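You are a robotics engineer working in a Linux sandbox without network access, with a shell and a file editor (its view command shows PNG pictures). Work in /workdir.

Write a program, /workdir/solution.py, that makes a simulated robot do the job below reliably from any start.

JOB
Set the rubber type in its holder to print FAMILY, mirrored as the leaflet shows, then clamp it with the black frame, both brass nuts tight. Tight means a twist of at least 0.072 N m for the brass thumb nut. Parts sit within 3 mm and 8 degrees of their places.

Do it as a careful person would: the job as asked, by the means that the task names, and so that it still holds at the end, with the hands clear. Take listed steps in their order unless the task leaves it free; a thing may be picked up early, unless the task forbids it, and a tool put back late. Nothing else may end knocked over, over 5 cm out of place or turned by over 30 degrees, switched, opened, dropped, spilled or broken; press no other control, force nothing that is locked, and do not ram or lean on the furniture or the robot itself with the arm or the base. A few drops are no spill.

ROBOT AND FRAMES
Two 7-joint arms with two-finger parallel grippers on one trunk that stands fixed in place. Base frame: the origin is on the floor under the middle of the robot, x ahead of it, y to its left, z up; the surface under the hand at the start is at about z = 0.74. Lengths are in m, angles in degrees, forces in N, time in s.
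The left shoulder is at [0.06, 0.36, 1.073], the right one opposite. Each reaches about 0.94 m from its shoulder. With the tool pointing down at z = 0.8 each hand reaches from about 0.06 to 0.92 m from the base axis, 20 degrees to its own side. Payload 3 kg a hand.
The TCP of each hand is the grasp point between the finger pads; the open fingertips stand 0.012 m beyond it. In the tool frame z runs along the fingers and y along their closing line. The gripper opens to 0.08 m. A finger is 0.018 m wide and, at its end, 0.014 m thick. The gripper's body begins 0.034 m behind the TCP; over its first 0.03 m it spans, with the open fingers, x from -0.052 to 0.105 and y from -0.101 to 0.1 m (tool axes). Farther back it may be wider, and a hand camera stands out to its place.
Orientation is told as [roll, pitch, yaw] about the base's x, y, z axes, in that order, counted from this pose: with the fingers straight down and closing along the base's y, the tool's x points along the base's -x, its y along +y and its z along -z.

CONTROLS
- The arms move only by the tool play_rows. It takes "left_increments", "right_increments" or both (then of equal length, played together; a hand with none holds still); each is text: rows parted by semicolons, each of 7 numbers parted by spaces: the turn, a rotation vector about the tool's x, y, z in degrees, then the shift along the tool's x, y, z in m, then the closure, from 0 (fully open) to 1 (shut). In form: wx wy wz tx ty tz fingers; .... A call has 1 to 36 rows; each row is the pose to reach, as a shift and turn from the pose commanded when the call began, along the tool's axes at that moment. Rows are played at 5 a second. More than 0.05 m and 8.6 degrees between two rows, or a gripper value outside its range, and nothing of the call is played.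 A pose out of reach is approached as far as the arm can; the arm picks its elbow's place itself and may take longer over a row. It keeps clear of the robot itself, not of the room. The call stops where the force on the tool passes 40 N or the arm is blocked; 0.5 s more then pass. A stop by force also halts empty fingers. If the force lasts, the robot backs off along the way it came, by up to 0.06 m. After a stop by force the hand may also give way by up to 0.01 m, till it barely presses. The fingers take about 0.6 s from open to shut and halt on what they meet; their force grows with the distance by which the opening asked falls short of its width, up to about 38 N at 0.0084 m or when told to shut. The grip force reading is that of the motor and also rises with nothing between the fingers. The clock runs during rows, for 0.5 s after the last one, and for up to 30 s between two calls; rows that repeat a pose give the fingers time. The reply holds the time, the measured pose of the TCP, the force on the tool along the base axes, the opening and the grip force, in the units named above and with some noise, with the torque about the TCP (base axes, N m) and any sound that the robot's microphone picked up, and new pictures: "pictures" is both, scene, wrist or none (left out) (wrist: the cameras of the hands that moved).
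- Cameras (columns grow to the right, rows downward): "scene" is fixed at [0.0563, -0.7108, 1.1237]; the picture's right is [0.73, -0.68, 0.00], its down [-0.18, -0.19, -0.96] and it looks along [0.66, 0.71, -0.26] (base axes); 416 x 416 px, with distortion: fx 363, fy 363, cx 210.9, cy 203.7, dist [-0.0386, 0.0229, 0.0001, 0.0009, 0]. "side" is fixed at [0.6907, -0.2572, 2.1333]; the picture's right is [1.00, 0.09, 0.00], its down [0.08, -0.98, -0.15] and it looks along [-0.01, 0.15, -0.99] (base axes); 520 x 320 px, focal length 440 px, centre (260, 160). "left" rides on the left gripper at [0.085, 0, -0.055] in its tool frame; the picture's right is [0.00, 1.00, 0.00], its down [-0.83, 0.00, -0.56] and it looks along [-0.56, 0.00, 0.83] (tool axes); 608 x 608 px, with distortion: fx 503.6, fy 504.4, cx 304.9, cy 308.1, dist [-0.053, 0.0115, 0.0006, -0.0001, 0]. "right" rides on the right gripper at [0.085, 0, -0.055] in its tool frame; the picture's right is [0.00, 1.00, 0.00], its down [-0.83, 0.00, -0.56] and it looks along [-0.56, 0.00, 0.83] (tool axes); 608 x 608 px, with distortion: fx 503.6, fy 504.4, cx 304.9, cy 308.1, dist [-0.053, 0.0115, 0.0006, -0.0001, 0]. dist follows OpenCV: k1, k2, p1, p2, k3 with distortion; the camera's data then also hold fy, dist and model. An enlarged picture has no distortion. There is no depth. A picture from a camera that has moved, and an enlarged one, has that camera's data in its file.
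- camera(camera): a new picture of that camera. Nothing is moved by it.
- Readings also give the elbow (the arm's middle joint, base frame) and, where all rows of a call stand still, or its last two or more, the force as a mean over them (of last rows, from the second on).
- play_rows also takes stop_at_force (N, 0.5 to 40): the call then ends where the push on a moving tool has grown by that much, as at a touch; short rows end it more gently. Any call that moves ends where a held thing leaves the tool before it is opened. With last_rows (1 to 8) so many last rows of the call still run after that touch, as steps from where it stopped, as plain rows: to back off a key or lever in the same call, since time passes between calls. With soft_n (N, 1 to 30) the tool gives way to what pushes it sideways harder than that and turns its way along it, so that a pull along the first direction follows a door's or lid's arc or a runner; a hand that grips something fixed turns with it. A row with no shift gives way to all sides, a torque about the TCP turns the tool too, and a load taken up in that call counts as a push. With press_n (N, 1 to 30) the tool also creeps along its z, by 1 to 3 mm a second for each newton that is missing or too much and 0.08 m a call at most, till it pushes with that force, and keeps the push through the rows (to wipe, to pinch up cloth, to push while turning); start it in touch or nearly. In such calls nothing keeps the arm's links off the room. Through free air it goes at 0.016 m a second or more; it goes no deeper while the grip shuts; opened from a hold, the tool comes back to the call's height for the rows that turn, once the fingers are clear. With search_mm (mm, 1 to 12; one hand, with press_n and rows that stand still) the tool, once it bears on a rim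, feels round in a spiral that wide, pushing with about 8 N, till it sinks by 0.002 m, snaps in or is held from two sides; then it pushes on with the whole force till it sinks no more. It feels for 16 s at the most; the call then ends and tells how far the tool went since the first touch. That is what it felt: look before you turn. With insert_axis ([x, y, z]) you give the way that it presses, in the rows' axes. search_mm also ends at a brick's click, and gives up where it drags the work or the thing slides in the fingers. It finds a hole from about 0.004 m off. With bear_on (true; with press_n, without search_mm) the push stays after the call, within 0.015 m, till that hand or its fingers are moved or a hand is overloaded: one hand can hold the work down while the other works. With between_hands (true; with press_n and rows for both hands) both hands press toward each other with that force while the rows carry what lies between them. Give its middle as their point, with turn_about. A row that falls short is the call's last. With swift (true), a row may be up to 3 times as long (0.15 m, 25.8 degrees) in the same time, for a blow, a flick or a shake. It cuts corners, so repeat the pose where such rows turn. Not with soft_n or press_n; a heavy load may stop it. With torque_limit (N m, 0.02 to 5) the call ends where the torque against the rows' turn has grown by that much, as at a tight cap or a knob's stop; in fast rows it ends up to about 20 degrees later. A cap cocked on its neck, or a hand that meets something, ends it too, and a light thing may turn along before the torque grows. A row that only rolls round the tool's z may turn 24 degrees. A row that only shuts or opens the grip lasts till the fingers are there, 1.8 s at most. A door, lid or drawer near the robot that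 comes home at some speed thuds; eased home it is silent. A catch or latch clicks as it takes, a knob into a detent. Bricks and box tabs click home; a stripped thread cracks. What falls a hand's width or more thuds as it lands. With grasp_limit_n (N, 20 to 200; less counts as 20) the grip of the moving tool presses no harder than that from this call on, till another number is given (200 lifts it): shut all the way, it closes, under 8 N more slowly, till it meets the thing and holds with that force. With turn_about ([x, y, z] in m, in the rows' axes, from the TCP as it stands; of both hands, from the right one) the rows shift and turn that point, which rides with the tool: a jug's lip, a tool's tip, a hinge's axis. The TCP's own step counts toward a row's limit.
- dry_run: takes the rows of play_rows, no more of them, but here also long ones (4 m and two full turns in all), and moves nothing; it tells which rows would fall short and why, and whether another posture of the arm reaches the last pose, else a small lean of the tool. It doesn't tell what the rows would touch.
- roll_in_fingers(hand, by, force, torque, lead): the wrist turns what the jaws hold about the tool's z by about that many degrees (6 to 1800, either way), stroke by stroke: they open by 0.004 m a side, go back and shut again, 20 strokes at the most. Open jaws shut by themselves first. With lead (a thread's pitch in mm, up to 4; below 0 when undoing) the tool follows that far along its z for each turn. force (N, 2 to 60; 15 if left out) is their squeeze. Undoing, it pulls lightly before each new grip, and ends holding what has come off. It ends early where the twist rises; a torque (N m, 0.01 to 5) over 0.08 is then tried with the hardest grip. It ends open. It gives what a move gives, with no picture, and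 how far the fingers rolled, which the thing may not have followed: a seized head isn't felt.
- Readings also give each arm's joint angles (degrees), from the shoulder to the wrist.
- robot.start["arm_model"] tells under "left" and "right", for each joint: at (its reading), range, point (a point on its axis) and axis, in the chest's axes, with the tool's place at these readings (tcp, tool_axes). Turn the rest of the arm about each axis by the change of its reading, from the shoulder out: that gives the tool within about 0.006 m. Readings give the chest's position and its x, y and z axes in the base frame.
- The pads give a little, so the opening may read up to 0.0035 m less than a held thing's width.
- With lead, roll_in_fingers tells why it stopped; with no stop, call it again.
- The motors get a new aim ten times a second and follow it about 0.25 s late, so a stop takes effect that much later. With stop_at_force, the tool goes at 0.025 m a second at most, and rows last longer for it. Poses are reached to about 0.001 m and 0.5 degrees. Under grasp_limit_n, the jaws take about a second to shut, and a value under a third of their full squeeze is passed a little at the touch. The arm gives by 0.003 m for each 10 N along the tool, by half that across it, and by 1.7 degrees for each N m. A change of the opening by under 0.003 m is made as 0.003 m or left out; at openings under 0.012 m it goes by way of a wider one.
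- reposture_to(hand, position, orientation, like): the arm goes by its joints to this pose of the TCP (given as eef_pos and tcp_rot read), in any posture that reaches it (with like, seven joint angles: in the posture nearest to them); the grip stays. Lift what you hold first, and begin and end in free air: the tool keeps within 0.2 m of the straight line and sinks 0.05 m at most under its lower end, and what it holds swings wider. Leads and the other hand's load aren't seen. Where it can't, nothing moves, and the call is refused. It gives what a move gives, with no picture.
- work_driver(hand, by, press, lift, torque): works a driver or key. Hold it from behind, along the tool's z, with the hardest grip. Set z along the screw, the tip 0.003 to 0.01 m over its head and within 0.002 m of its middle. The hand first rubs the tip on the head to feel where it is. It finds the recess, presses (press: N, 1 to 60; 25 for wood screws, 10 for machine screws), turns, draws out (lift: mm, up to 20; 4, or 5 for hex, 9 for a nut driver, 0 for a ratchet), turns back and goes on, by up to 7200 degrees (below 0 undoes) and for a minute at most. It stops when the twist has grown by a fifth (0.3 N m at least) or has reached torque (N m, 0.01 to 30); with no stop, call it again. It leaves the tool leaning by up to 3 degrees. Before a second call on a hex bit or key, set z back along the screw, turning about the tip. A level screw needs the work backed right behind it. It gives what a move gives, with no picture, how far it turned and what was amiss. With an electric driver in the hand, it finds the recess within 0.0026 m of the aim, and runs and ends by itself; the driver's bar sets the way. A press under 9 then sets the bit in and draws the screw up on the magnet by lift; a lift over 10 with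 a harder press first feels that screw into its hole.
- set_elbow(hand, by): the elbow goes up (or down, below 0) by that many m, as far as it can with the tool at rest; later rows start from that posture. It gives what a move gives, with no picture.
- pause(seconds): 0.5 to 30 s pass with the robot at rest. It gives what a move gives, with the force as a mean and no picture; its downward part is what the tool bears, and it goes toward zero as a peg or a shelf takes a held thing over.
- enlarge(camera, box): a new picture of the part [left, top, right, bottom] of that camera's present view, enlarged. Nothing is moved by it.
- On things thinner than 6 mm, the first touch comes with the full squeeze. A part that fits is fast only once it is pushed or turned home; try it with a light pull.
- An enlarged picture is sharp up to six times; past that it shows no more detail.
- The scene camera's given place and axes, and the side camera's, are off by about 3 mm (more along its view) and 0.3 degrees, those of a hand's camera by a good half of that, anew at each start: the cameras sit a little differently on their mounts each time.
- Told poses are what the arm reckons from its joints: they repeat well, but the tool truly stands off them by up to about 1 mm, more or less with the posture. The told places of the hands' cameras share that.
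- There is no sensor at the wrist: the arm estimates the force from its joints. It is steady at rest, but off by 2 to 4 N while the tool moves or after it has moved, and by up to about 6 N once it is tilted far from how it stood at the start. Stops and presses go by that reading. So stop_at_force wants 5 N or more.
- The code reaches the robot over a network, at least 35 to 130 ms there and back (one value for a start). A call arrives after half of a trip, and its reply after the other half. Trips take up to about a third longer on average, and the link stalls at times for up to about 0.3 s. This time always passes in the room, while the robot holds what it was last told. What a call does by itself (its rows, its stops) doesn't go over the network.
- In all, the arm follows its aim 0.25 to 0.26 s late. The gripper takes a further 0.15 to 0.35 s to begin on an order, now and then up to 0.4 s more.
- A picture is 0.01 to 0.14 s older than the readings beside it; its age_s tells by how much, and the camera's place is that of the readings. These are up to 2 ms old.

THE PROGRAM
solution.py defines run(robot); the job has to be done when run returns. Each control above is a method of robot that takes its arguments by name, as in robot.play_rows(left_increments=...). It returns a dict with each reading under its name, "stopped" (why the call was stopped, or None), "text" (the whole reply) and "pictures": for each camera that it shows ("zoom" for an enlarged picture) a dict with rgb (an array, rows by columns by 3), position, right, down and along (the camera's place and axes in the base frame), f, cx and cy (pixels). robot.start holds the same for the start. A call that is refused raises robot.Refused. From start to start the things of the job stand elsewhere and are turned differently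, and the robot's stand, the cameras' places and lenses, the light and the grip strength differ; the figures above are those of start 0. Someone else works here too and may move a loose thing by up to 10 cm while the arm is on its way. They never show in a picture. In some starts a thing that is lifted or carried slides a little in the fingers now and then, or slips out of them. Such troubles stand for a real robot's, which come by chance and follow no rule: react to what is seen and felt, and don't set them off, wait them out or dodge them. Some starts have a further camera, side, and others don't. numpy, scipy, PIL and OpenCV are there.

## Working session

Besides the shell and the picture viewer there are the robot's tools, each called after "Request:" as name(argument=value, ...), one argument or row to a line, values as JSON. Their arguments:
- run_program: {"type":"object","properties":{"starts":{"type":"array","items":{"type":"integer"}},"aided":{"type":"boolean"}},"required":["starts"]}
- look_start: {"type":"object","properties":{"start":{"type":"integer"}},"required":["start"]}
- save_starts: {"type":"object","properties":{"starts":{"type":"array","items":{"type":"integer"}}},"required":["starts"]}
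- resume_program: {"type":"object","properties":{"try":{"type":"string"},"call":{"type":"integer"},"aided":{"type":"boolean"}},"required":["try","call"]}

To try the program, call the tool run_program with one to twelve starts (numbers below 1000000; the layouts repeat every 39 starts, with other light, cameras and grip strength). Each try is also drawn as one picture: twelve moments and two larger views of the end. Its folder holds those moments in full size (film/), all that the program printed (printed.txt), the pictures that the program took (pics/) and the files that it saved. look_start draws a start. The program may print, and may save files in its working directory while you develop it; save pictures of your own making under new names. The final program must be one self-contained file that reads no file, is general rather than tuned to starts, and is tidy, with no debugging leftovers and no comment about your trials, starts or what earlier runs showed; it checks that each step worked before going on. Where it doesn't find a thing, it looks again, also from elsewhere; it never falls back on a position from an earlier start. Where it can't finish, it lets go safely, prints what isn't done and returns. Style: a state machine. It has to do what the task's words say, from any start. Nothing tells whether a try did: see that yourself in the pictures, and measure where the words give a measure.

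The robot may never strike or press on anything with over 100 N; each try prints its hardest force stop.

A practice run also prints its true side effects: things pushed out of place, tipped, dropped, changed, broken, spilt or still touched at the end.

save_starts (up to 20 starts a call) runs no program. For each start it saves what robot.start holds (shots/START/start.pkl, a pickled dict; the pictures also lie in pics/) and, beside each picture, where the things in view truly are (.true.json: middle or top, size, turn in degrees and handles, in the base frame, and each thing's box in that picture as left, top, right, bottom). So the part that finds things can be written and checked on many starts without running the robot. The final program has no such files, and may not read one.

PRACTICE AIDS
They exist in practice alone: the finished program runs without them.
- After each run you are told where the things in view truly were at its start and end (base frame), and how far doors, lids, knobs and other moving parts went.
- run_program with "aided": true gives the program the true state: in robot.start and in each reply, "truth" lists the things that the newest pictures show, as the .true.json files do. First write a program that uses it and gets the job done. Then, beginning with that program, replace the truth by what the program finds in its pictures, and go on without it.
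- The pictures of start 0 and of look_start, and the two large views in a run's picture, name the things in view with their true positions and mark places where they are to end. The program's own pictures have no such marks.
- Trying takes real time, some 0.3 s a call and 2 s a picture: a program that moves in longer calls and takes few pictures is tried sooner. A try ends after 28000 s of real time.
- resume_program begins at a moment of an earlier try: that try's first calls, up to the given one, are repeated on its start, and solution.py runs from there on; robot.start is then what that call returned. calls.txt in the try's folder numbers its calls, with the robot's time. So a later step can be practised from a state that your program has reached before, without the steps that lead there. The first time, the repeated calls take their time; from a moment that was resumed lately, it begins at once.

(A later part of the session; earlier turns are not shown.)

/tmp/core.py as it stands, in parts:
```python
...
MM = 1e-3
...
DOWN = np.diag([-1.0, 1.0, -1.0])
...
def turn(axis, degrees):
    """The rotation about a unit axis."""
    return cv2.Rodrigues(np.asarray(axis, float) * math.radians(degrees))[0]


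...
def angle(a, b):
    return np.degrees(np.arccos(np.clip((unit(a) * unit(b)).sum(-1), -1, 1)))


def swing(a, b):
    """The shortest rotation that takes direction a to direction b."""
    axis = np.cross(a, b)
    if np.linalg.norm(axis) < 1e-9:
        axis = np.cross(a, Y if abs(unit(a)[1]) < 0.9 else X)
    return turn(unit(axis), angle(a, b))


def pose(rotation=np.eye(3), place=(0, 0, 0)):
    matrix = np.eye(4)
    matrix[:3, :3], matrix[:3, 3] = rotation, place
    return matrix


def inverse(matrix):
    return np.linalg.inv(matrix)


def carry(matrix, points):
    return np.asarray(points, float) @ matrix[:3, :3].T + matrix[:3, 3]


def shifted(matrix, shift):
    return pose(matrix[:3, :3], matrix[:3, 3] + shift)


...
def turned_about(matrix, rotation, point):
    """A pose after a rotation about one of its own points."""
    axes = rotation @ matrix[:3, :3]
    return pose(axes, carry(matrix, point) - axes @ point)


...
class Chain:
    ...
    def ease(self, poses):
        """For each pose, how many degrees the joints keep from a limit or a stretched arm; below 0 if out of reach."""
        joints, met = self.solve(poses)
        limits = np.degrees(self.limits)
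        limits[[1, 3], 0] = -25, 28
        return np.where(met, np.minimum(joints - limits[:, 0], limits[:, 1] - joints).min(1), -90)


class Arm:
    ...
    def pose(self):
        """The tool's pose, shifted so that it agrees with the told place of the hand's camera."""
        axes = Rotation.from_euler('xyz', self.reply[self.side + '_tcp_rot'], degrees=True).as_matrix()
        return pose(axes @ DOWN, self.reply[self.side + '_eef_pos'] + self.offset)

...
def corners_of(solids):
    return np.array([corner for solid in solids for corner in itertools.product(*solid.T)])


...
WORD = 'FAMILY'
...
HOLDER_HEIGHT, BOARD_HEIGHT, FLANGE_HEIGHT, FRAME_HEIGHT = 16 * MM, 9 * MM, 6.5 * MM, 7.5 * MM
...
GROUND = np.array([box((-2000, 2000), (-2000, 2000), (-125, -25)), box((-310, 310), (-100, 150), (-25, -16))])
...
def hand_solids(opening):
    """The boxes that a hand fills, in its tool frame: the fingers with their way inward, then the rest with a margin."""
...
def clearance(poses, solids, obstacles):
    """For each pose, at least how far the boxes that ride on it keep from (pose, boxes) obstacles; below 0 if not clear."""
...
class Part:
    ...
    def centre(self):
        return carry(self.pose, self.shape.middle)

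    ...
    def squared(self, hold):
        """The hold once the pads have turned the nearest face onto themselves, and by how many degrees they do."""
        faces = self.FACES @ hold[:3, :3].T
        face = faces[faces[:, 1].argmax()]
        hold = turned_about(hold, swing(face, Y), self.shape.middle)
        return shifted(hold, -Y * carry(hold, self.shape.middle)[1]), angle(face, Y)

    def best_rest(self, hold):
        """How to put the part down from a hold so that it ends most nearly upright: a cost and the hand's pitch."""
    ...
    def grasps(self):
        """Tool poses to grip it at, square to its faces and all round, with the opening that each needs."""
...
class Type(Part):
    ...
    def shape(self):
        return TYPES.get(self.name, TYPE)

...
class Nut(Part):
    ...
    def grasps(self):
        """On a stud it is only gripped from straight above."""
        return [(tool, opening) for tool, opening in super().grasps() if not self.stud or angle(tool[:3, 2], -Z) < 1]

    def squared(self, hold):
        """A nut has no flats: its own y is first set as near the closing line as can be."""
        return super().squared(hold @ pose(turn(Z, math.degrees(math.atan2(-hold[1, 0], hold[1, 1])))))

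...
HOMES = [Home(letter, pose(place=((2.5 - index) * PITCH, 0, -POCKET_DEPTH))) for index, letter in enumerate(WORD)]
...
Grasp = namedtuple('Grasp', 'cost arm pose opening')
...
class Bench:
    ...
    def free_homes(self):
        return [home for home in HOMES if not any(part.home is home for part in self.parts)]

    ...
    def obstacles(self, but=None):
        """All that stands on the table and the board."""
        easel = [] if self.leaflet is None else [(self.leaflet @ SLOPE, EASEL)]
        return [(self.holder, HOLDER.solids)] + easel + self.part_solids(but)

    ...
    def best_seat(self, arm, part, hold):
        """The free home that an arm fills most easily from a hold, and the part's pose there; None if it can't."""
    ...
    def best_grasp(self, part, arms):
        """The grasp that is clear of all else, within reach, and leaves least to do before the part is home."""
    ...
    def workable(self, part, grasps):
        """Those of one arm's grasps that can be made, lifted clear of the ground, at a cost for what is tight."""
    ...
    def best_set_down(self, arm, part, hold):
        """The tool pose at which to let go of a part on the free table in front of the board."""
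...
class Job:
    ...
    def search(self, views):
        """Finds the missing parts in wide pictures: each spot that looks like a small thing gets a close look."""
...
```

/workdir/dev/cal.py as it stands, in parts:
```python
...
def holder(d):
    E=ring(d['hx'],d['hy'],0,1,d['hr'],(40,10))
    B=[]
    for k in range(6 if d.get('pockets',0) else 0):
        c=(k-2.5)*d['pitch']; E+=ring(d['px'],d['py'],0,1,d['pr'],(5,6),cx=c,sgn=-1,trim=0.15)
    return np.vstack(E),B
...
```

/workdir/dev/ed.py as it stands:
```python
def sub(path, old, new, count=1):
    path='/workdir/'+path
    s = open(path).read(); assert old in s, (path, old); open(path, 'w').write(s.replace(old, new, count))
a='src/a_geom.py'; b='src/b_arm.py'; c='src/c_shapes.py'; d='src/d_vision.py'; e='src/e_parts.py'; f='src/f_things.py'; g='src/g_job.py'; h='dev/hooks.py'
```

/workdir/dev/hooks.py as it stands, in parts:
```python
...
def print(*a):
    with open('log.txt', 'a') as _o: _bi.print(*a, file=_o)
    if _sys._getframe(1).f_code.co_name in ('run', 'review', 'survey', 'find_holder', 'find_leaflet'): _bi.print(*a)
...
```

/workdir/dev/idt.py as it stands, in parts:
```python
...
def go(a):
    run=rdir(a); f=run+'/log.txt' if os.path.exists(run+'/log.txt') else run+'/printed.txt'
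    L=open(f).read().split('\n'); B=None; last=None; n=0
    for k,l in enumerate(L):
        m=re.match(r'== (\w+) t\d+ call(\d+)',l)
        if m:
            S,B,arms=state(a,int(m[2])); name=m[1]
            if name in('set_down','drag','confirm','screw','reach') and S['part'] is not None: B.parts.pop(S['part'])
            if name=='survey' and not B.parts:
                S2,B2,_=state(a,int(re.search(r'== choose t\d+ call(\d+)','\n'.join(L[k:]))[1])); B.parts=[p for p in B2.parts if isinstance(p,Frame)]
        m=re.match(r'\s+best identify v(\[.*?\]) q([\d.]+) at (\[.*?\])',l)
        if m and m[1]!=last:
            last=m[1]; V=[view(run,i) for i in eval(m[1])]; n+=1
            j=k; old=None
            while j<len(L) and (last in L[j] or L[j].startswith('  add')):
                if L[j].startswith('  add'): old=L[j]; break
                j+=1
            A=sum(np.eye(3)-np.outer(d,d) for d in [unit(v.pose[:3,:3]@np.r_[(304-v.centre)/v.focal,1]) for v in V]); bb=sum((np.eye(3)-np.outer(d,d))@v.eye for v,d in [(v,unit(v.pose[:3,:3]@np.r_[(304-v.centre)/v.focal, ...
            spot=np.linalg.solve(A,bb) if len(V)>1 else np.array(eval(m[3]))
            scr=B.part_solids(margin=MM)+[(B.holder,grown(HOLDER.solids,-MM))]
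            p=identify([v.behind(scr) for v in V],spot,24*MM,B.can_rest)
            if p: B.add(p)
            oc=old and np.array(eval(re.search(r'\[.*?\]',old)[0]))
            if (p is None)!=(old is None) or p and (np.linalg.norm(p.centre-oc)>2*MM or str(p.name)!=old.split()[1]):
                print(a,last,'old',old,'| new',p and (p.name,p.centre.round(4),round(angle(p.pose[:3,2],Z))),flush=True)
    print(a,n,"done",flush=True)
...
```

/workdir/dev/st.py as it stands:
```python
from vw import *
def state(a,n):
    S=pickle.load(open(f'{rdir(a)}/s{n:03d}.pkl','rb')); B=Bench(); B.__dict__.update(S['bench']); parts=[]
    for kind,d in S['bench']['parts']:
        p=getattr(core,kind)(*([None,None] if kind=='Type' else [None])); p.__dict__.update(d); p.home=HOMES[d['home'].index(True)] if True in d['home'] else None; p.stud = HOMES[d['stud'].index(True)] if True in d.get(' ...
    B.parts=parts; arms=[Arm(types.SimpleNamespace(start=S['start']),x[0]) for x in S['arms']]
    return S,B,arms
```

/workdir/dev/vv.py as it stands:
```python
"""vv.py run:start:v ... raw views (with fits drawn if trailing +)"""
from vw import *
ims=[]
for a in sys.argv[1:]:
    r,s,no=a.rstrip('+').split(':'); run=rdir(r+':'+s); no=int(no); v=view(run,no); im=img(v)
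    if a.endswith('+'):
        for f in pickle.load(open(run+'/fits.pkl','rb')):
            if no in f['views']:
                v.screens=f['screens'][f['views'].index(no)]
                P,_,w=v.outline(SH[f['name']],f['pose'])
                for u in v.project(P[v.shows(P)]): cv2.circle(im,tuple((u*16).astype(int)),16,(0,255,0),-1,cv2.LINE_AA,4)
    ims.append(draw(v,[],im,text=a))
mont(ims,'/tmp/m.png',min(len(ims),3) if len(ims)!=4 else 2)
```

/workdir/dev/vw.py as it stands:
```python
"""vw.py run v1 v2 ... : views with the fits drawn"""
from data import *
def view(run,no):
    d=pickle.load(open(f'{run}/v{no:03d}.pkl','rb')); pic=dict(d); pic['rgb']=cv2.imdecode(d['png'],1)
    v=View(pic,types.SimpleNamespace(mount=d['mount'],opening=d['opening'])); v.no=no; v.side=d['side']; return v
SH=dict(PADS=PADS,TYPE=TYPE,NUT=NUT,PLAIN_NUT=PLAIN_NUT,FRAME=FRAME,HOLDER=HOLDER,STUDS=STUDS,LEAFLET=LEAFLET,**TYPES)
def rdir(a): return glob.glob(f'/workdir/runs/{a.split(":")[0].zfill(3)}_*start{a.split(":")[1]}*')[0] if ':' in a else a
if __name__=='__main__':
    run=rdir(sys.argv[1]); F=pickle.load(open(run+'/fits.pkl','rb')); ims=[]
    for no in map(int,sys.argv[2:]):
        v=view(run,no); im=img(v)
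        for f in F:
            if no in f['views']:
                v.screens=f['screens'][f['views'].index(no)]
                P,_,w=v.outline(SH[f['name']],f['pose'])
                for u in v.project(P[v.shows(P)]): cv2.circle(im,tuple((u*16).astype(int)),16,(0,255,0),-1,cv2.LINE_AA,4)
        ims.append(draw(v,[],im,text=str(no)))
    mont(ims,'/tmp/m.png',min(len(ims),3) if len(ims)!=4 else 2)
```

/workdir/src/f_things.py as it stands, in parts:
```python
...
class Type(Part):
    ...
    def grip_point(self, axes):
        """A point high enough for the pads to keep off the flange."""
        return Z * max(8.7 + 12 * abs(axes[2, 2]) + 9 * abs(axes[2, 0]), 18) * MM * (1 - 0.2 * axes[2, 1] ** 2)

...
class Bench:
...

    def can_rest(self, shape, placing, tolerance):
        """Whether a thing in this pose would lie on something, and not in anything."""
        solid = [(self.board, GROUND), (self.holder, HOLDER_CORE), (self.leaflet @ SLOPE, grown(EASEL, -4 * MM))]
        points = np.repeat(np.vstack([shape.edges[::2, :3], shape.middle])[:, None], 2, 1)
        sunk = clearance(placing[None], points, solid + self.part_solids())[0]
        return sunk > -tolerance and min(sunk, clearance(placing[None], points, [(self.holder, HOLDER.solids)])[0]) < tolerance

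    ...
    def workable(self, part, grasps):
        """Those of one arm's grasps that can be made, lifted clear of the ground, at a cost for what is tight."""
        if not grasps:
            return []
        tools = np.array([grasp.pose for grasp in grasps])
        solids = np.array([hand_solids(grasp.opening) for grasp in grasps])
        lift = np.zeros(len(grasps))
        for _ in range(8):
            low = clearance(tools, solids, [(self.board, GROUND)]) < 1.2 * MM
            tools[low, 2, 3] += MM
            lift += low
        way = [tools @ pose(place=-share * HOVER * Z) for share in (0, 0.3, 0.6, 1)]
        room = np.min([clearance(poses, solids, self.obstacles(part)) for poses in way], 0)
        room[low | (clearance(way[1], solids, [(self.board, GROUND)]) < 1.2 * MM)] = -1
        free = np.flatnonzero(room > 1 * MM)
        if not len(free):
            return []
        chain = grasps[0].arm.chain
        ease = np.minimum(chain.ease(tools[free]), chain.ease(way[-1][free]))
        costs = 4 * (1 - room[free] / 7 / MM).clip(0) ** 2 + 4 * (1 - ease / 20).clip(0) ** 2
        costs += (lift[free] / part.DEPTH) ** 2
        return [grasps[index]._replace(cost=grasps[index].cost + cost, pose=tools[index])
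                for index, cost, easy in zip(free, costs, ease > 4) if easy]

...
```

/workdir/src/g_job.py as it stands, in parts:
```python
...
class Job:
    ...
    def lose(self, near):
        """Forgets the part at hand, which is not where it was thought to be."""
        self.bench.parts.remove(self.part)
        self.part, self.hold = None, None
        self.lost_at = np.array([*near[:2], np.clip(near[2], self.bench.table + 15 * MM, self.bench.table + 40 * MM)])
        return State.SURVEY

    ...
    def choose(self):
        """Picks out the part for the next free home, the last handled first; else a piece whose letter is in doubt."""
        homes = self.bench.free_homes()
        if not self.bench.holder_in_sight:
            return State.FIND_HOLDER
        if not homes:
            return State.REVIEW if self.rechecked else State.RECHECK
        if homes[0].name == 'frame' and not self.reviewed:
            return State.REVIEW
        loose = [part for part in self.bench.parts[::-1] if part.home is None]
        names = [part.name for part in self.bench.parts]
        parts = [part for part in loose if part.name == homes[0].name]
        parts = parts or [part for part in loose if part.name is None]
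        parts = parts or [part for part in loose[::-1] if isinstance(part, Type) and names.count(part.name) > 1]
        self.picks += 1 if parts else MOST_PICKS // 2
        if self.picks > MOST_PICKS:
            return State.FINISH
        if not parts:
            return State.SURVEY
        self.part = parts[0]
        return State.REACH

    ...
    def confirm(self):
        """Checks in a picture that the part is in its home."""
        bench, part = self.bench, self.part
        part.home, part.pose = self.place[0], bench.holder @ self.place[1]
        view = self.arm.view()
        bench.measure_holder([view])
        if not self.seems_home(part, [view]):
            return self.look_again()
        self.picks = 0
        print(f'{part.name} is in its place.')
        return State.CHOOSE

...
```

View /tmp/m.png

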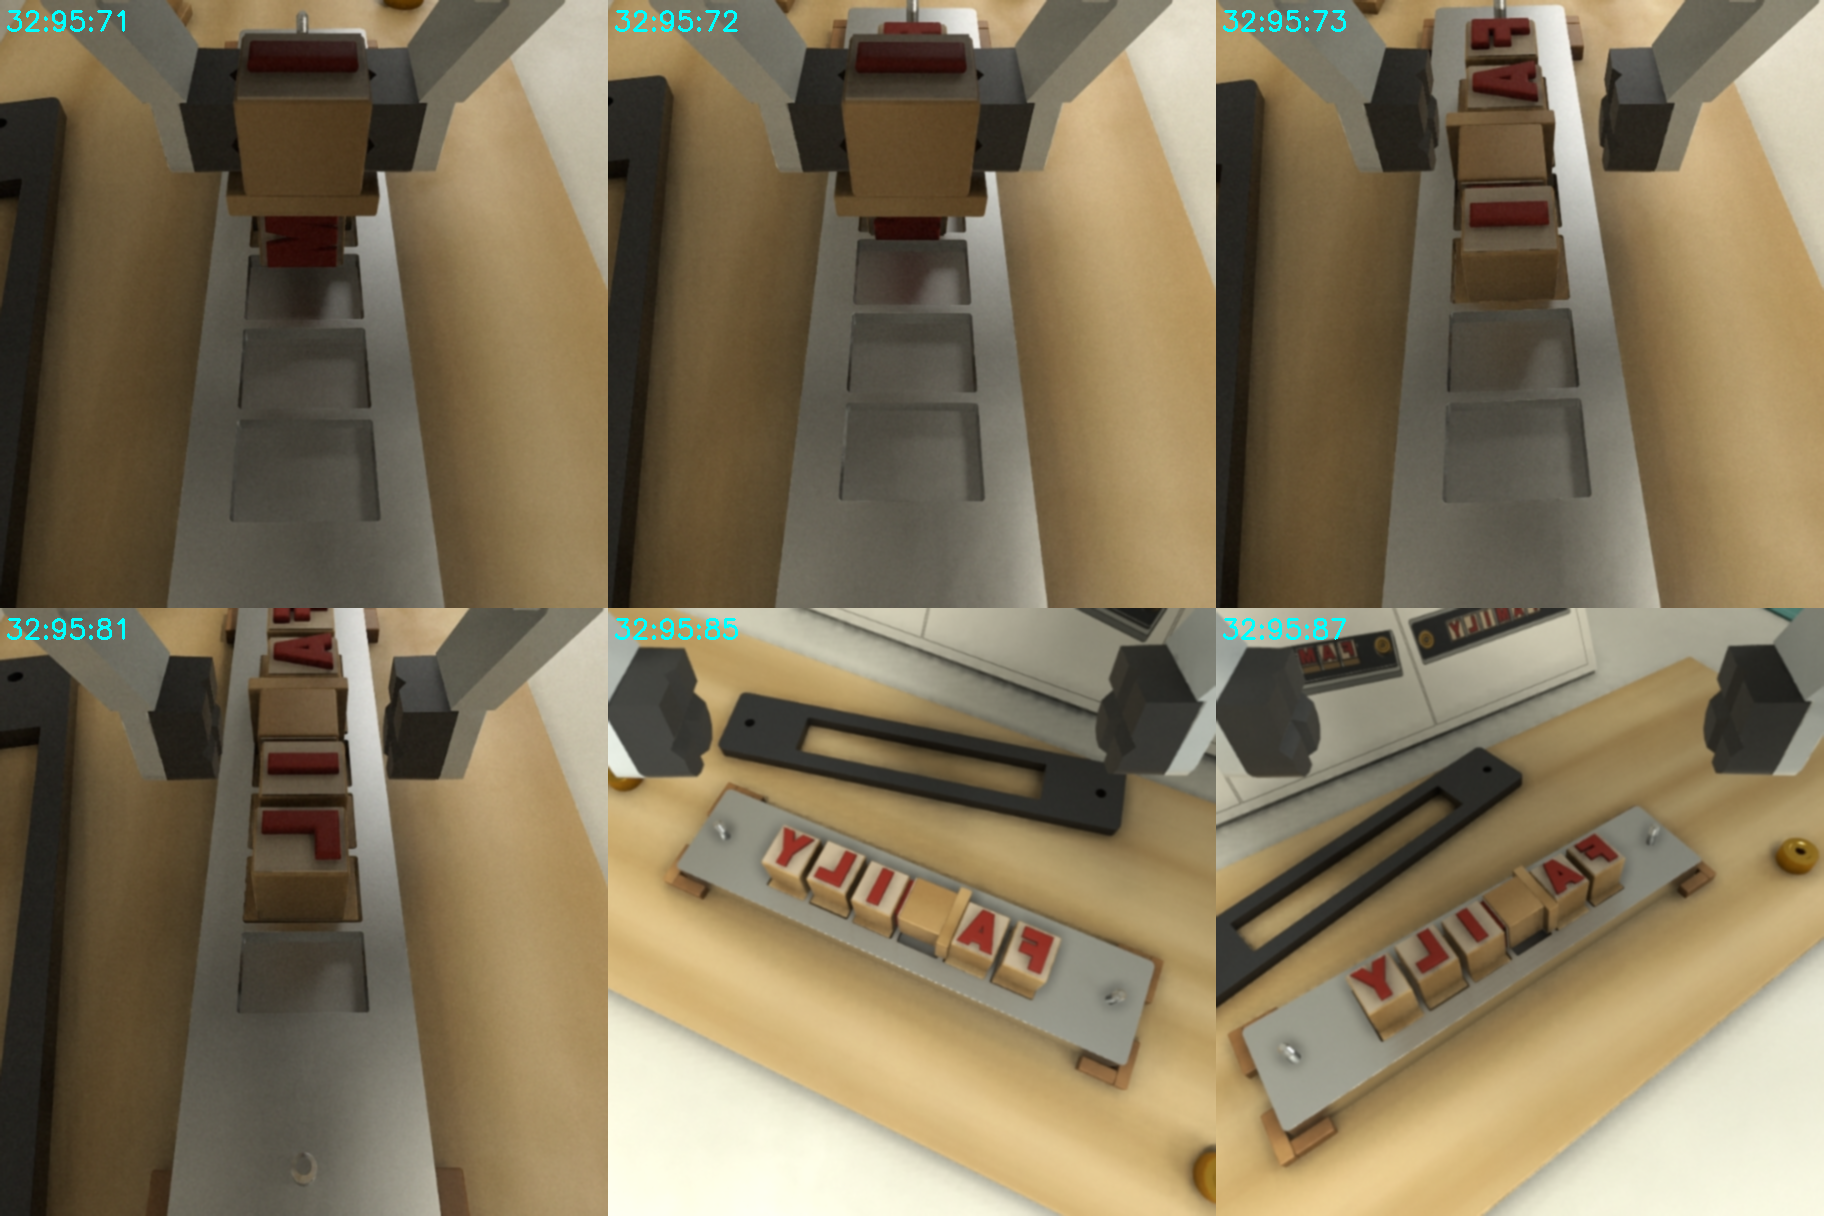

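```bash
cd /workdir/dev; L=../runs/032_start95/log.txt; n=$(grep -n "^BRING: " $L | cut -d: -f1); sed -n "$((n-12)),$((n+22))p" $L | cut -c1-190; python3 vv.py 32:95:44 32:95:45 32:95:46 32:95:47 32:95:48 32:95:49
cat > t1.py <<'E'
from st import *
S,B,arms=state('32:95',355)
p=[q for q in B.parts if q.name is None][0]
import collections
rows=[]
for tool,opening in p.grasps():
    hold,skew=p.squared(inverse(tool)@p.pose)
    rest=p.best_rest(hold)
    if rest[0]<11 and skew<5:
        for arm in arms:
            g=core.Grasp(0,arm,tool,opening)
            w=B.workable(p,[g])
            t=tool.copy()[None]; lift=0
            while clearance(t,hand_solids(opening),[(B.board,GROUND)])[0]<1.2*MM and lift<30: t[0,2,3]+=MM; lift+=1
            R=tool[:3,:3]; y=R[:,1]; yaw=math.degrees(math.atan2(-y[0],y[1])); M=(turn(Z,yaw)).T@R@DOWN
            rows.append((arm.side,round(yaw),round(math.degrees(math.atan2(M[0,2],M[0,0]))),np.round(rest,1),lift,round(arm.chain.ease(t)[0]),w and round(w[0].cost,1)))
for r in sorted(rows,key=lambda r:r[:3]): print(r)
E
python3 t1.py
```

```text
   fit identify I v[40, 41] q0.92 d[0.,0.,0.] r[-0.2,0.2,-0.1]
  add I [0.4446,-0.0346,0.7564] tilt0 yaw92
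== choose t265 call124 cpu67
== reach t265 call124 cpu67
  grasp I [0.4446,-0.0346,0.7564] tilt0 yaw92 -> right c0.0 [0.4446,-0.0346,0.7616] y92 p0 r0 w36
   posture right [0.4455,-0.0343,0.8078] y92 p-0 r0 [3.,26.,33.,134.,-32.,27.,-29.] ik [39.,21.,1.,136.,0.,23.,-51.] elbow [0.2599, -0.3051, 1.325]
   fit reach I v[42] q0.97 d[0.1,-0.6,0.] r[0.,0.,0.1]
   feel False err[1.3,0.6,0.6] rot[0.1,0.03,-0.36] F[-1.8, -0.7, 1.0]
   feel False err[0.,0.3,0.2] rot[0.1,0.03,-0.36] F[-1.1, 0.4, 1.9]
== lift t278 call128 cpu67
== bring t281 call130 cpu67
   call play_rows  -> stopped in row 5 (right hand): the held thing left the tool; the commanded pose is now the measured one  [0.5498,-0.048,0.8255] open 0.0 F [-2.6, 0.6, -0.5] T [0.02, -0
BRING: stopped in row 5 (right hand): the held thing left the tool; the commanded pose is now the measured one
== recover t283 call131 cpu68
== survey t285 call133 cpu68
   posture right [0.5077,-0.072,1.0264] y30 p14 r0 [0.,10.,34.,113.,-4.,73.,6.] ik [32.,8.,0.,113.,1.,73.,2.] elbow [0.1802, -0.3142, 1.3731]
   posture right [0.5077,-0.0235,1.0256] y-30 p14 r0 [4.,9.,31.,114.,9.,64.,60.] ik [33.,8.,1.,114.,14.,64.,57.] elbow [0.1779, -0.31, 1.3731]
   posture right [0.4878,-0.0333,0.8699] y-35 p0 r0 [10.,19.,26.,130.,-14.,34.,82.] ik [37.,17.,1.,130.,0.,33.,72.] elbow [0.2219, -0.2929, 1.3488]
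   posture right [0.4885,-0.0645,0.8696] y35 p-0 r0 [-4.,18.,37.,133.,-19.,34.,13.] ik [34.,14.,1.,134.,0.,32.,-1.] elbow [0.224, -0.3209, 1.3531]
   DRIFT [-0.4,-0.3,0.4]
   fit identify TYPE v[45, 46] q0.91 d[0.,0.,0.] r[0.,0.,0.]
  add None [0.5041,-0.0405,0.7562] tilt94 yaw-178
== choose t298 call141 cpu81
== reach t298 call141 cpu81
  grasp None [0.5041,-0.0405,0.7562] tilt94 yaw-178 -> right c11.7 [0.5043,-0.0416,0.7623] y11 p-0 r-4 w37
   fit reach TYPE v[47] q0.90 d[0.1,-0.3,-0.1] r[0.,0.,0.6]
   feel False err[-0.2,0.3,-0.2] rot[0.29,0.17,0.06] F[-1.5, -0.4, 0.4]
   feel False err[-0.2,-0.6,-0.1] rot[0.29,0.17,0.06] F[-1.5, 0.4, 1.1]
== lift t316 call145 cpu82
== bring t319 call147 cpu82
== set_down t319 call147 cpu82
  setdown [0.4468,-0.0336,0.7572] y-0 p27 r0 tilt 90
   posture right [0.4467,-0.0337,0.8022] y-0 p27 r0 [1.,36.,35.,119.,-6.,54.,39.] ik [35.,30.,1.,118.,18.,55.,22.] elbow [0.2992, -0.3089, 1.2901]
   fit measure_hold TYPE v[48] q0.93 d[0.,-0.2,-0.1] r[-0.5,2.5,-0.1]
  hold True None [5.5,2.,15.6] up [-0.005,1.,0.006] open 0.0308
('left', -134, -27, array([ 7.2, 46. ]), 13, 52, [])
('left', -134, 46, array([  7.2, -27. ]), 9, 59, [])
('left', -130, -27, array([ 7.2, 46. ]), 13, 51, [])
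('left', -130, 46, array([  7.2, -27. ]), 9, 59, [])
('left', -44, -27, array([ 6.1, 46. ]), 9, 10, [])
('left', -44, -18, array([ 6.9, 46. ]), 8, 25, [])
('left', -44, 35, array([  7.2, -27. ]), 9, 53, [])
('left', -44, 46, array([  6.1, -27. ]), 9, 45, [])
('left', -40, -27, array([ 6.1, 46. ]), 9, 10, [])
('left', -40, -18, array([ 6.9, 46. ]), 8, 25, [])
('left', -40, 35, array([  7.2, -27. ]), 9, 53, [])
('left', -40, 46, array([  6.1, -27. ]), 14, 46, [])
('left', 46, -27, array([ 7.2, 46. ]), 9, -13, [])
('left', 46, 46, array([  7.2, -27. ]), 9, 57, [])
('left', 50, -27, array([ 7.2, 46. ]), 9, -12, [])
('left', 50, 46, array([  7.2, -27. ]), 9, 56, [])
('left', 136, -27, array([ 6.1, 46. ]), 13, 31, [])
('left', 136, -18, array([ 6.9, 46. ]), 8, 31, [])
('left', 136, 35, array([  7.2, -27. ]), 9, -4, [])
('left', 136, 46, array([  6.1, -27. ]), 9, -19, [])
('left', 140, -27, array([ 6.1, 46. ]), 13, 33, [])
('left', 140, -18, array([ 6.9, 46. ]), 8, 33, [])
('left', 140, 35, array([  7.2, -27. ]), 9, -3, [])
('left', 140, 46, array([  6.1, -27. ]), 9, -22, [])
('right', -134, -27, array([ 7.2, 46. ]), 13, 27, [])
('right', -134, 46, array([  7.2, -27. ]), 9, -9, [])
('right', -130, -27, array([ 7.2, 46. ]), 13, 25, [])
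('right', -130, 46, array([  7.2, -27. ]), 9, -3, [])
('right', -44, -27, array([ 6.1, 46. ]), 9, -10, [])
('right', -44, -18, array([ 6.9, 46. ]), 8, -11, [])
('right', -44, 35, array([  7.2, -27. ]), 9, 48, [])
('right', -44, 46, array([  6.1, -27. ]), 9, 52, [])
('right', -40, -27, array([ 6.1, 46. ]), 9, -11, [])
('right', -40, -18, array([ 6.9, 46. ]), 8, -9, [])
('right', -40, 35, array([  7.2, -27. ]), 9, 49, [])
('right', -40, 46, array([  6.1, -27. ]), 14, 53, [])
('right', 46, -27, array([ 7.2, 46. ]), 9, 3, [])
('right', 46, 46, array([  7.2, -27. ]), 9, 51, [])
('right', 50, -27, array([ 7.2, 46. ]), 9, 11, [])
('right', 50, 46, array([  7.2, -27. ]), 9, 51, [])
('right', 136, -27, array([ 6.1, 46. ]), 13, 46, [])
('right', 136, -18, array([ 6.9, 46. ]), 8, 43, [])
('right', 136, 35, array([  7.2, -27. ]), 9, 46, [])
('right', 136, 46, array([  6.1, -27. ]), 9, 49, [])
('right', 140, -27, array([ 6.1, 46. ]), 13, 46, [])
('right', 140, -18, array([ 6.9, 46. ]), 8, 44, [])
('right', 140, 35, array([  7.2, -27. ]), 9, 45, [])
('right', 140, 46, array([  6.1, -27. ]), 9, 48, [])
```

View /tmp/m.png

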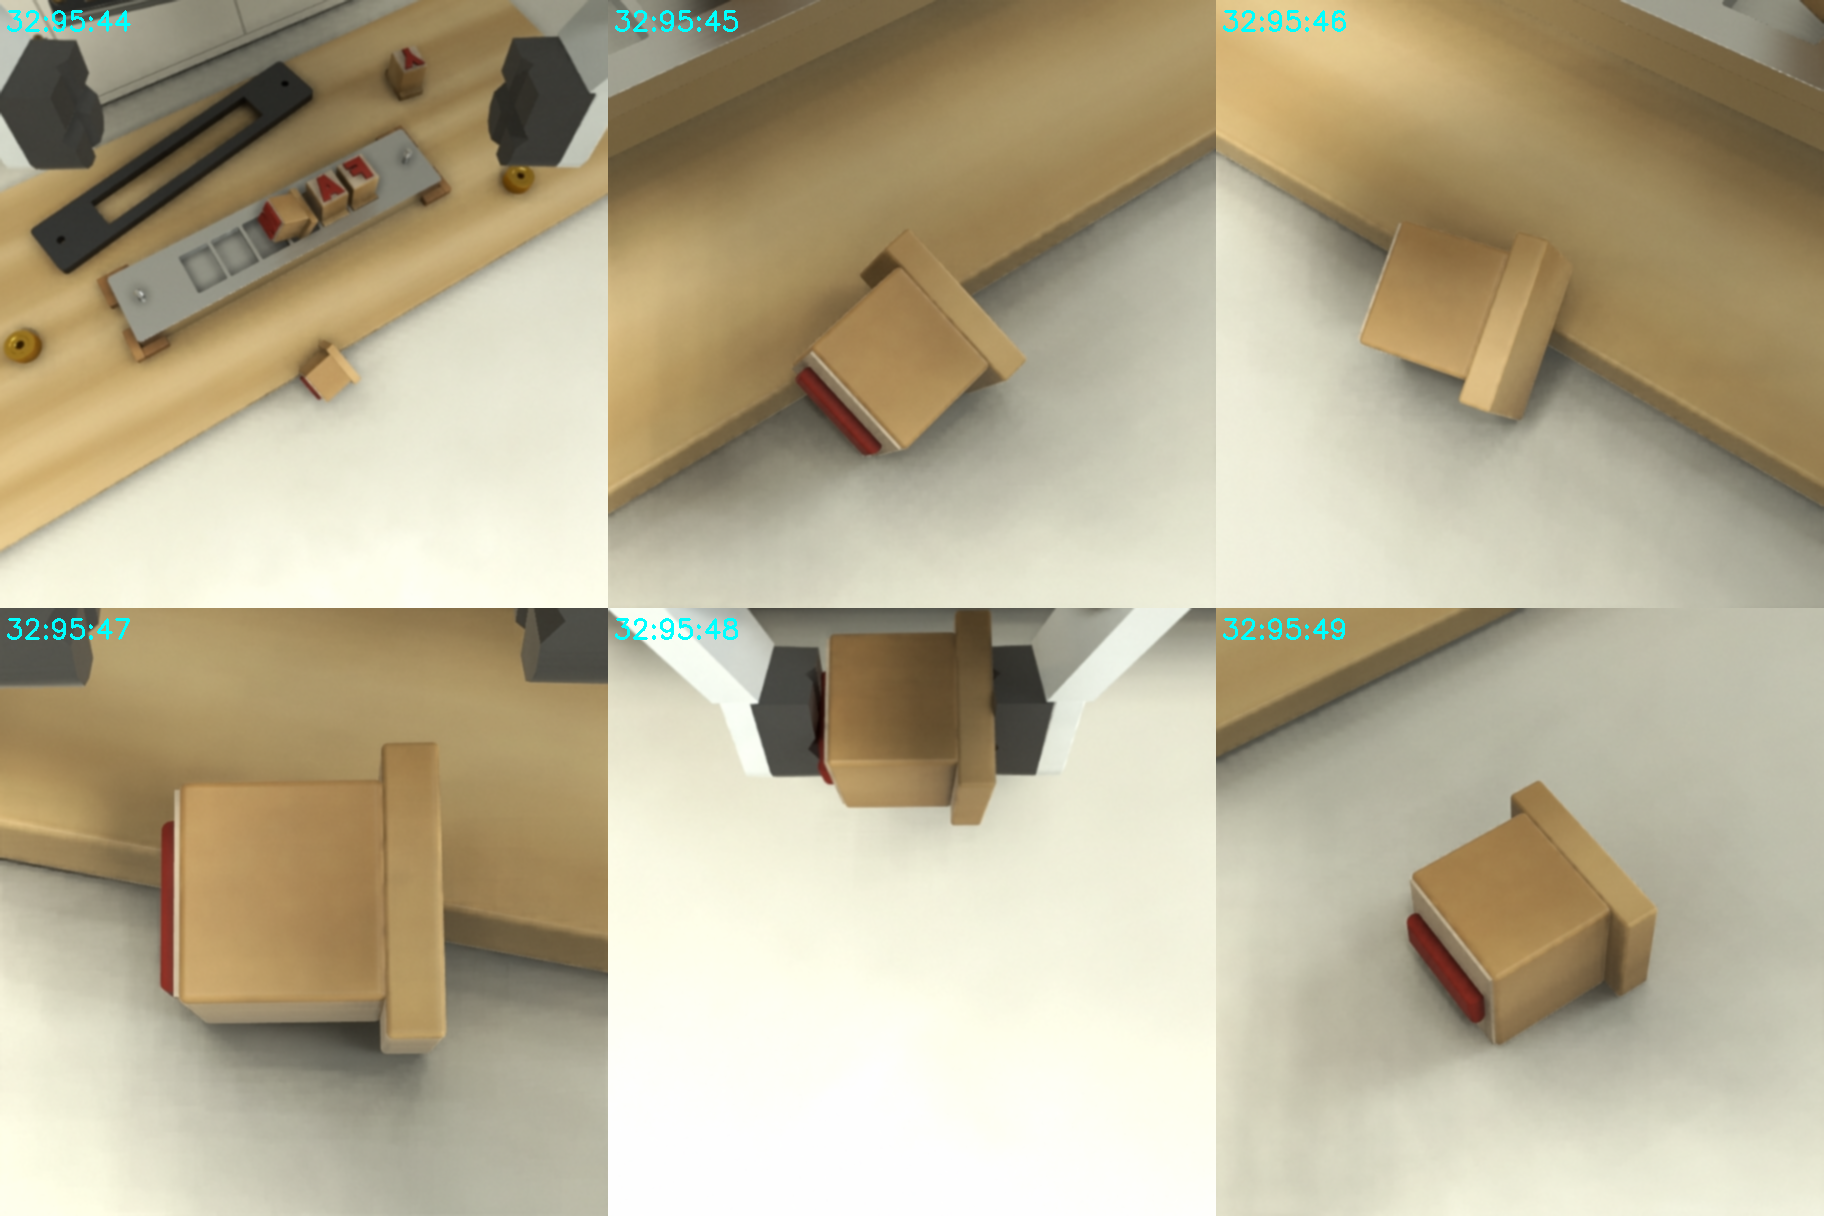

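```bash
cd /workdir/dev; cat > e95.py <<'E'
from ed import *
sub(f, '''        """A point high enough for the pads to keep off the flange."""
''', '''        """A point high enough for the pads to keep off the flange; from the foot, on the flush sides, the middle."""
        if axes[2, 2] > 0.3 and abs(axes[0, 1]) > 0.9:
            return self.shape.middle
''')
sub(g, '''        """Forgets the part at hand, which is not where it was thought to be."""
        self.bench.parts.remove(self.part)
        self.part, self.hold = None, None
''', '''        """Forgets the part at hand, which is not where it was thought to be and may have disturbed the type."""
        self.bench.parts.remove(self.part)
        self.part, self.hold, self.reviewed = None, None, False
''')
sub(g, '''        if homes[0].name == 'frame' and not self.reviewed:
''', '''        if not self.reviewed and not self.bench.framed and len(homes) < len(HOMES):
''')
sub(g, '''        self.picks = 0
        print(f'{part.name} is in its place.')
''', '''        self.picks, self.reviewed = 0, part.name != WORD[-1]
        print(f'{part.name} is in its place.')
''')
E
python3 e95.py; cat ../build.sh; cat vw.py | head -40
```

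```text
#!/bin/bash
# build.sh [dev [resume-file [tweak]]]
cd /workdir; cat src/[a-z]_*.py > solution.py
if [ "$1" = dev ]; then echo "RESUME = '$2'" >> solution.py; echo "TWEAK = '''$3'''" >> solution.py; cat dev/hooks.py >> solution.py; fi
python -c "import solution" && wc -l solution.py
"""vw.py run v1 v2 ... : views with the fits drawn"""
from data import *
def view(run,no):
    d=pickle.load(open(f'{run}/v{no:03d}.pkl','rb')); pic=dict(d); pic['rgb']=cv2.imdecode(d['png'],1)
    v=View(pic,types.SimpleNamespace(mount=d['mount'],opening=d['opening'])); v.no=no; v.side=d['side']; return v
SH=dict(PADS=PADS,TYPE=TYPE,NUT=NUT,PLAIN_NUT=PLAIN_NUT,FRAME=FRAME,HOLDER=HOLDER,STUDS=STUDS,LEAFLET=LEAFLET,**TYPES)
def rdir(a): return glob.glob(f'/workdir/runs/{a.split(":")[0].zfill(3)}_*start{a.split(":")[1]}*')[0] if ':' in a else a
if __name__=='__main__':
    run=rdir(sys.argv[1]); F=pickle.load(open(run+'/fits.pkl','rb')); ims=[]
    for no in map(int,sys.argv[2:]):
        v=view(run,no); im=img(v)
        for f in F:
            if no in f['views']:
                v.screens=f['screens'][f['views'].index(no)]
                P,_,w=v.outline(SH[f['name']],f['pose'])
                for u in v.project(P[v.shows(P)]): cv2.circle(im,tuple((u*16).astype(int)),16,(0,255,0),-1,cv2.LINE_AA,4)
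        ims.append(draw(v,[],im,text=str(no)))
    mont(ims,'/tmp/m.png',min(len(ims),3) if len(ims)!=4 else 2)
```

```bash
cd /workdir/dev; cat > e95b.py <<'E'
from ed import *
sub(g, '''        self.picks, self.reviewed = 0, part.name != WORD[-1]
''', '''        self.picks, self.reviewed = 0, any(home.name in WORD for home in bench.free_homes())
''')
sub(f, '''    def can_rest(self, shape, placing, tolerance):
''', '''    def floors(self, part):
        """The ground, and as much of the other things as lies lower than a part's middle."""
        floors = [(frame, np.array([solid for solid in solids if carry(frame, corners_of([solid]))[:, 2].max() < part.centre[2]]))
                  for frame, solids in self.obstacles(part)]
        return [(self.board, GROUND)] + [(frame, solids) for frame, solids in floors if len(solids)]

    def can_rest(self, shape, placing, tolerance):
''')
sub(f, '''        """Those of one arm's grasps that can be made, lifted clear of the ground, at a cost for what is tight."""
''', '''        """Those of one arm's grasps that can be made, lifted clear of what lies below, at a cost for what is tight."""
''')
sub(f, '''        lift = np.zeros(len(grasps))
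        for _ in range(8):
            low = clearance(tools, solids, [(self.board, GROUND)]) < 1.2 * MM
''', '''        lift, floors = np.zeros(len(grasps)), self.floors(part)
        for _ in range(8):
            low = clearance(tools, solids, floors) < 1.2 * MM
''')
E
python3 e95b.py; cd ..; ./build.sh dev; cd dev; head -20 data.py
cat > t2.py <<'E'
from st import *
import time
def tp(T):
    R = T[:3, :3]; y = R[:, 1]; yaw = math.degrees(math.atan2(-y[0], y[1])); roll = math.degrees(math.asin(y[2]))
    M = (turn(Z, yaw) @ turn(X, roll)).T @ R @ DOWN
    return f'{np.round(T[:3, 3], 4)} y{yaw:.0f} p{math.degrees(math.atan2(M[0, 2], M[0, 0])):.0f} r{roll:.0f}'
if __name__=='__main__':
  for n in (307,324,338,355):
    S,B,arms=state('32:95',n)
    p=[q for q in B.parts if q.name is None][0]
    t=time.time(); g=B.best_grasp(p,arms); print(n,np.round(p.centre,4),g and (g.arm.side,round(g.cost,1),tp(g.pose),round(g.opening,4)),round(time.time()-t,1))
E
python3 t2.py
```

```text
1854 solution.py
import sys,pickle,glob,cv2,numpy as np,time,types
sys.path.insert(0,'/workdir/dev')
from mont import mont
src=''.join(open(f).read() for f in sorted(glob.glob('/workdir/src/[a-z]_*.py')))
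open('/tmp/core.py','w').write(src); sys.path.insert(0,'/tmp')
import core
from core import *
def runs():
    out={}
    for f in sorted(glob.glob('/workdir/runs/0*_start*/log.pkl')):
        if 9<=int(f.split("/")[-2][:3])<=10: out[int(f.split('start')[-1].split('/')[0])]=f
    return out
def load(n): return pickle.load(open(runs()[n],'rb'))
def mk(d,mounts=None):
    pic=dict(d); pic['rgb']=cv2.imdecode(d['png'],1)
    arm=types.SimpleNamespace(told_mount=d['told_mount'],mount=(mounts or {}).get(d['side'],MOUNT),opening=d['opening'])
    v=View(pic,arm); v.side=d['side']; return v
def img(v): return np.clip(np.exp(v.log)-12,0,255).astype(np.uint8)[...,::-1].copy()
def draw(v,items,im=None,rot=True,text=None):
    im=img(v) if im is None else im
307 [ 0.6154 -0.082   0.7771] ('left', np.float64(10.3), '[ 0.6154 -0.0768  0.7821] y-80 p-18 r0', np.float64(0.0422)) 0.3
324 [ 0.5828 -0.0735  0.7975] ('right', np.float64(5.2), '[ 0.5776 -0.0706  0.8028] y-12 p-0 r-18', np.float64(0.0311)) 0.3
338 [ 0.6001 -0.0806  0.7839] ('right', np.float64(19.1), '[ 0.6002 -0.0771  0.7905] y85 p-0 r21', np.float64(0.0372)) 0.3
355 [ 0.4308 -0.0287  0.7564] ('right', np.float64(12.0), '[ 0.4308 -0.0287  0.7614] y136 p-27 r0', np.float64(0.0309)) 0.2
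```

```bash
cd /workdir/dev; nproc; cat > t3.py <<'E'
from t2 import *
from multiprocessing import Pool
def settle(B,p,T):
    ups=p.UPS@T[:3,:3].T
    a=angle(ups,Z)/np.where(p.UPS[:,2]==1,p.SETTLES,22)
    i=a.argmin(); ok=a[i]<=1.01
    T=turned_about(T,swing(ups[i],Z),p.shape.middle)
    return shifted(T,Z*(B.table-carry(T,p.shape.corners)[:,2].min())),ok
def one(a):
    key,call,kind,seed=a
    rng=np.random.default_rng(seed)
    S,B,arms=state(key,call)
    name='nut' if kind=='nut' else rng.choice(list(WORD))
    p=[q for q in B.parts if q.name==name][0]
    for q in B.parts:
        if q is p: continue
        for h in HOMES[:7 if kind=='nut' else WORD.index(name)]:
            if h.name==q.name: q.home=h; q.pose=B.holder@h.pose
    up=p.UPS[rng.integers(len(p.UPS))] if kind!='nut' else [Z,-Z,-Z,X][rng.integers(4)]
    while 1:
        T=pose(turn(Z,rng.uniform(0,360))@swing(up,Z) if up[2]>-0.99 else turn(Z,rng.uniform(0,360))@turn(X,180),B.board[:3,3]+[rng.uniform(-0.3,0.15),rng.uniform(-0.35,0.35),0])
        x,y,_=carry(inverse(B.board),T[:3,3])
        onb=abs(x)<0.3 and -0.09<y<0.14
        T=shifted(T,Z*(B.table+BOARD_HEIGHT*onb-carry(T,p.shape.corners)[:,2].min()))
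        if clearance(T[None],p.shape.solids,B.obstacles(p))[0]>0.012 and (onb or clearance(T[None],p.shape.solids,[(B.board,GROUND[1:])])[0]>0): break
    p.pose=T; trace=[f'{name} {np.round(p.centre,3)}']
    for step in range(8):
        g=B.best_grasp(p,arms)
        trace.append(f'{angle(p.pose[:3,2],Z):.0f}')
        if g is None: return key,seed,'NONE',trace
        hold=p.squared(inverse(g.pose)@p.pose)[0]
        trace[-1]+=f'({g.arm.side[0]}{g.cost:.0f})'
        if B.best_seat(g.arm,p,hold) is not None: return key,seed,step,trace
        tool=B.best_set_down(g.arm,p,hold)
        if g.arm.chain.ease(tool[None])[0]<5: trace[-1]+='!reach'
        p.pose,ok=settle(B,p,tool@hold)
        if not ok: trace[-1]+='!settle'
    return key,seed,'STUCK',trace
if __name__=='__main__':
    import re,collections
    jobs=[]
    for key in ('32:95','32:80','32:85','32:89','32:96','32:98'):
        L=open(rdir(key)+'/log.txt').read(); call=int(re.search(r'== choose t\d+ call(\d+)',L)[1])
        jobs+=[(key,call,k,len(jobs)+s+100*(k=='nut')) for k in ('type','nut') for s in range(40 if k=='type' else 25)]
    R=Pool(4).map(one,jobs)
    print(collections.Counter((r[3][0][:3]=='nut',r[2]) for r in R))
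    for r in R:
        if r[2] in('NONE','STUCK') or r[2]>4 or '!' in ' '.join(r[3]): print(r)
E
OMP_NUM_THREADS=1 timeout 570 python3 t3.py
```

```text
2
Counter({(False, 1): 144, (True, 2): 73, (False, 2): 63, (True, 1): 40, (True, 0): 36, (False, 0): 30, (False, 3): 3, (True, 3): 1})
```

```bash
cd /workdir; ./build.sh dev /workdir/runs/032_start95/s131.pkl; ls runs/032_start95 | head -5; head -3 runs/032_start95/calls.txt
```

```text
1854 solution.py
calls.txt
film
film.png
fits.pkl
log.txt
1 1.8 s reposture_to
2 3.8 s reposture_to
3 8.3 s play_rows
```

Request:
resume_program(
  try="032_start95",
  call=131,
)

```text
start 95: the program ran to its end; ended at 1146 s after 360 calls; force stops 0; side effects: none; picture: runs/033_start95/film.png
truly, at the start (base frame, m): rubber type f middle [0.688, 0.135, 0.765], turned -3.0 degrees; rubber type a middle [0.652, -0.348, 0.765], turned -15.0 degrees; rubber type m middle [0.584, 0.108, 0.765], turned 122.0 degrees; rubber type i middle [0.62, -0.289, 0.765], turned 26.0 degrees; rubber type l middle [0.759, 0.234, 0.765], turned -105.0 degrees; rubber type y middle [0.689, -0.236, 0.765], turned 80.0 degrees; black clamp frame middle [0.715, -0.034, 0.753], turned 101.0 degrees; brass thumb nut middle [0.63, 0.13, 0.754], turned -90.0 degrees; brass thumb nut middle [0.56, -0.257, 0.754], turned 90.0 degrees; metal type holder middle [0.615, -0.07, 0.764], turned -90.0 degrees; rubber type board middle [0.64, -0.07, 0.748], turned -90.0 degrees; word stamp leaflet middle [0.902, -0.095, 0.873], turned -91.0 degrees
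truly, at the end (base frame, m): rubber type f middle [0.615, -0.136, 0.775], turned -90.0 degrees; rubber type a middle [0.614, -0.109, 0.775], turned -90.0 degrees; rubber type m middle [0.615, -0.083, 0.775], turned -90.0 degrees; rubber type i middle [0.439, 0.02, 0.751], turned 69.0 degrees; rubber type l middle [0.759, 0.234, 0.765], turned -105.0 degrees; rubber type y middle [0.689, -0.236, 0.765], turned 80.0 degrees; black clamp frame middle [0.715, -0.034, 0.753], turned 101.0 degrees; brass thumb nut middle [0.63, 0.13, 0.754], turned -90.0 degrees; brass thumb nut middle [0.56, -0.257, 0.754], turned 90.0 degrees; red foam heart middle [0.587, -0.639, 0.754], turned -90.0 degrees; foam sticker o middle [0.59, -0.705, 0.754], turned -90.0 degrees; foam sticker f middle [0.59, -0.573, 0.754], turned -90.0 degrees; foam sticker c middle [0.668, -0.639, 0.754], turned -90.0 degrees; foam sticker n middle [0.668, -0.705, 0.754], turned -90.0 degrees; foam sticker p middle [0.668, -0.573, 0.754], turned -90.0 degrees; foam sticker u middle [0.746, -0.639, 0.754], turned -90.0 degrees
M is no longer in its place.
LIFT: stopped in row 5 (left hand): the held thing left the tool; the commanded pose is now the measured one
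Not in place: I, L, Y, frame, nut, nut.
end t 1145.9 views 171 troubles 1
```

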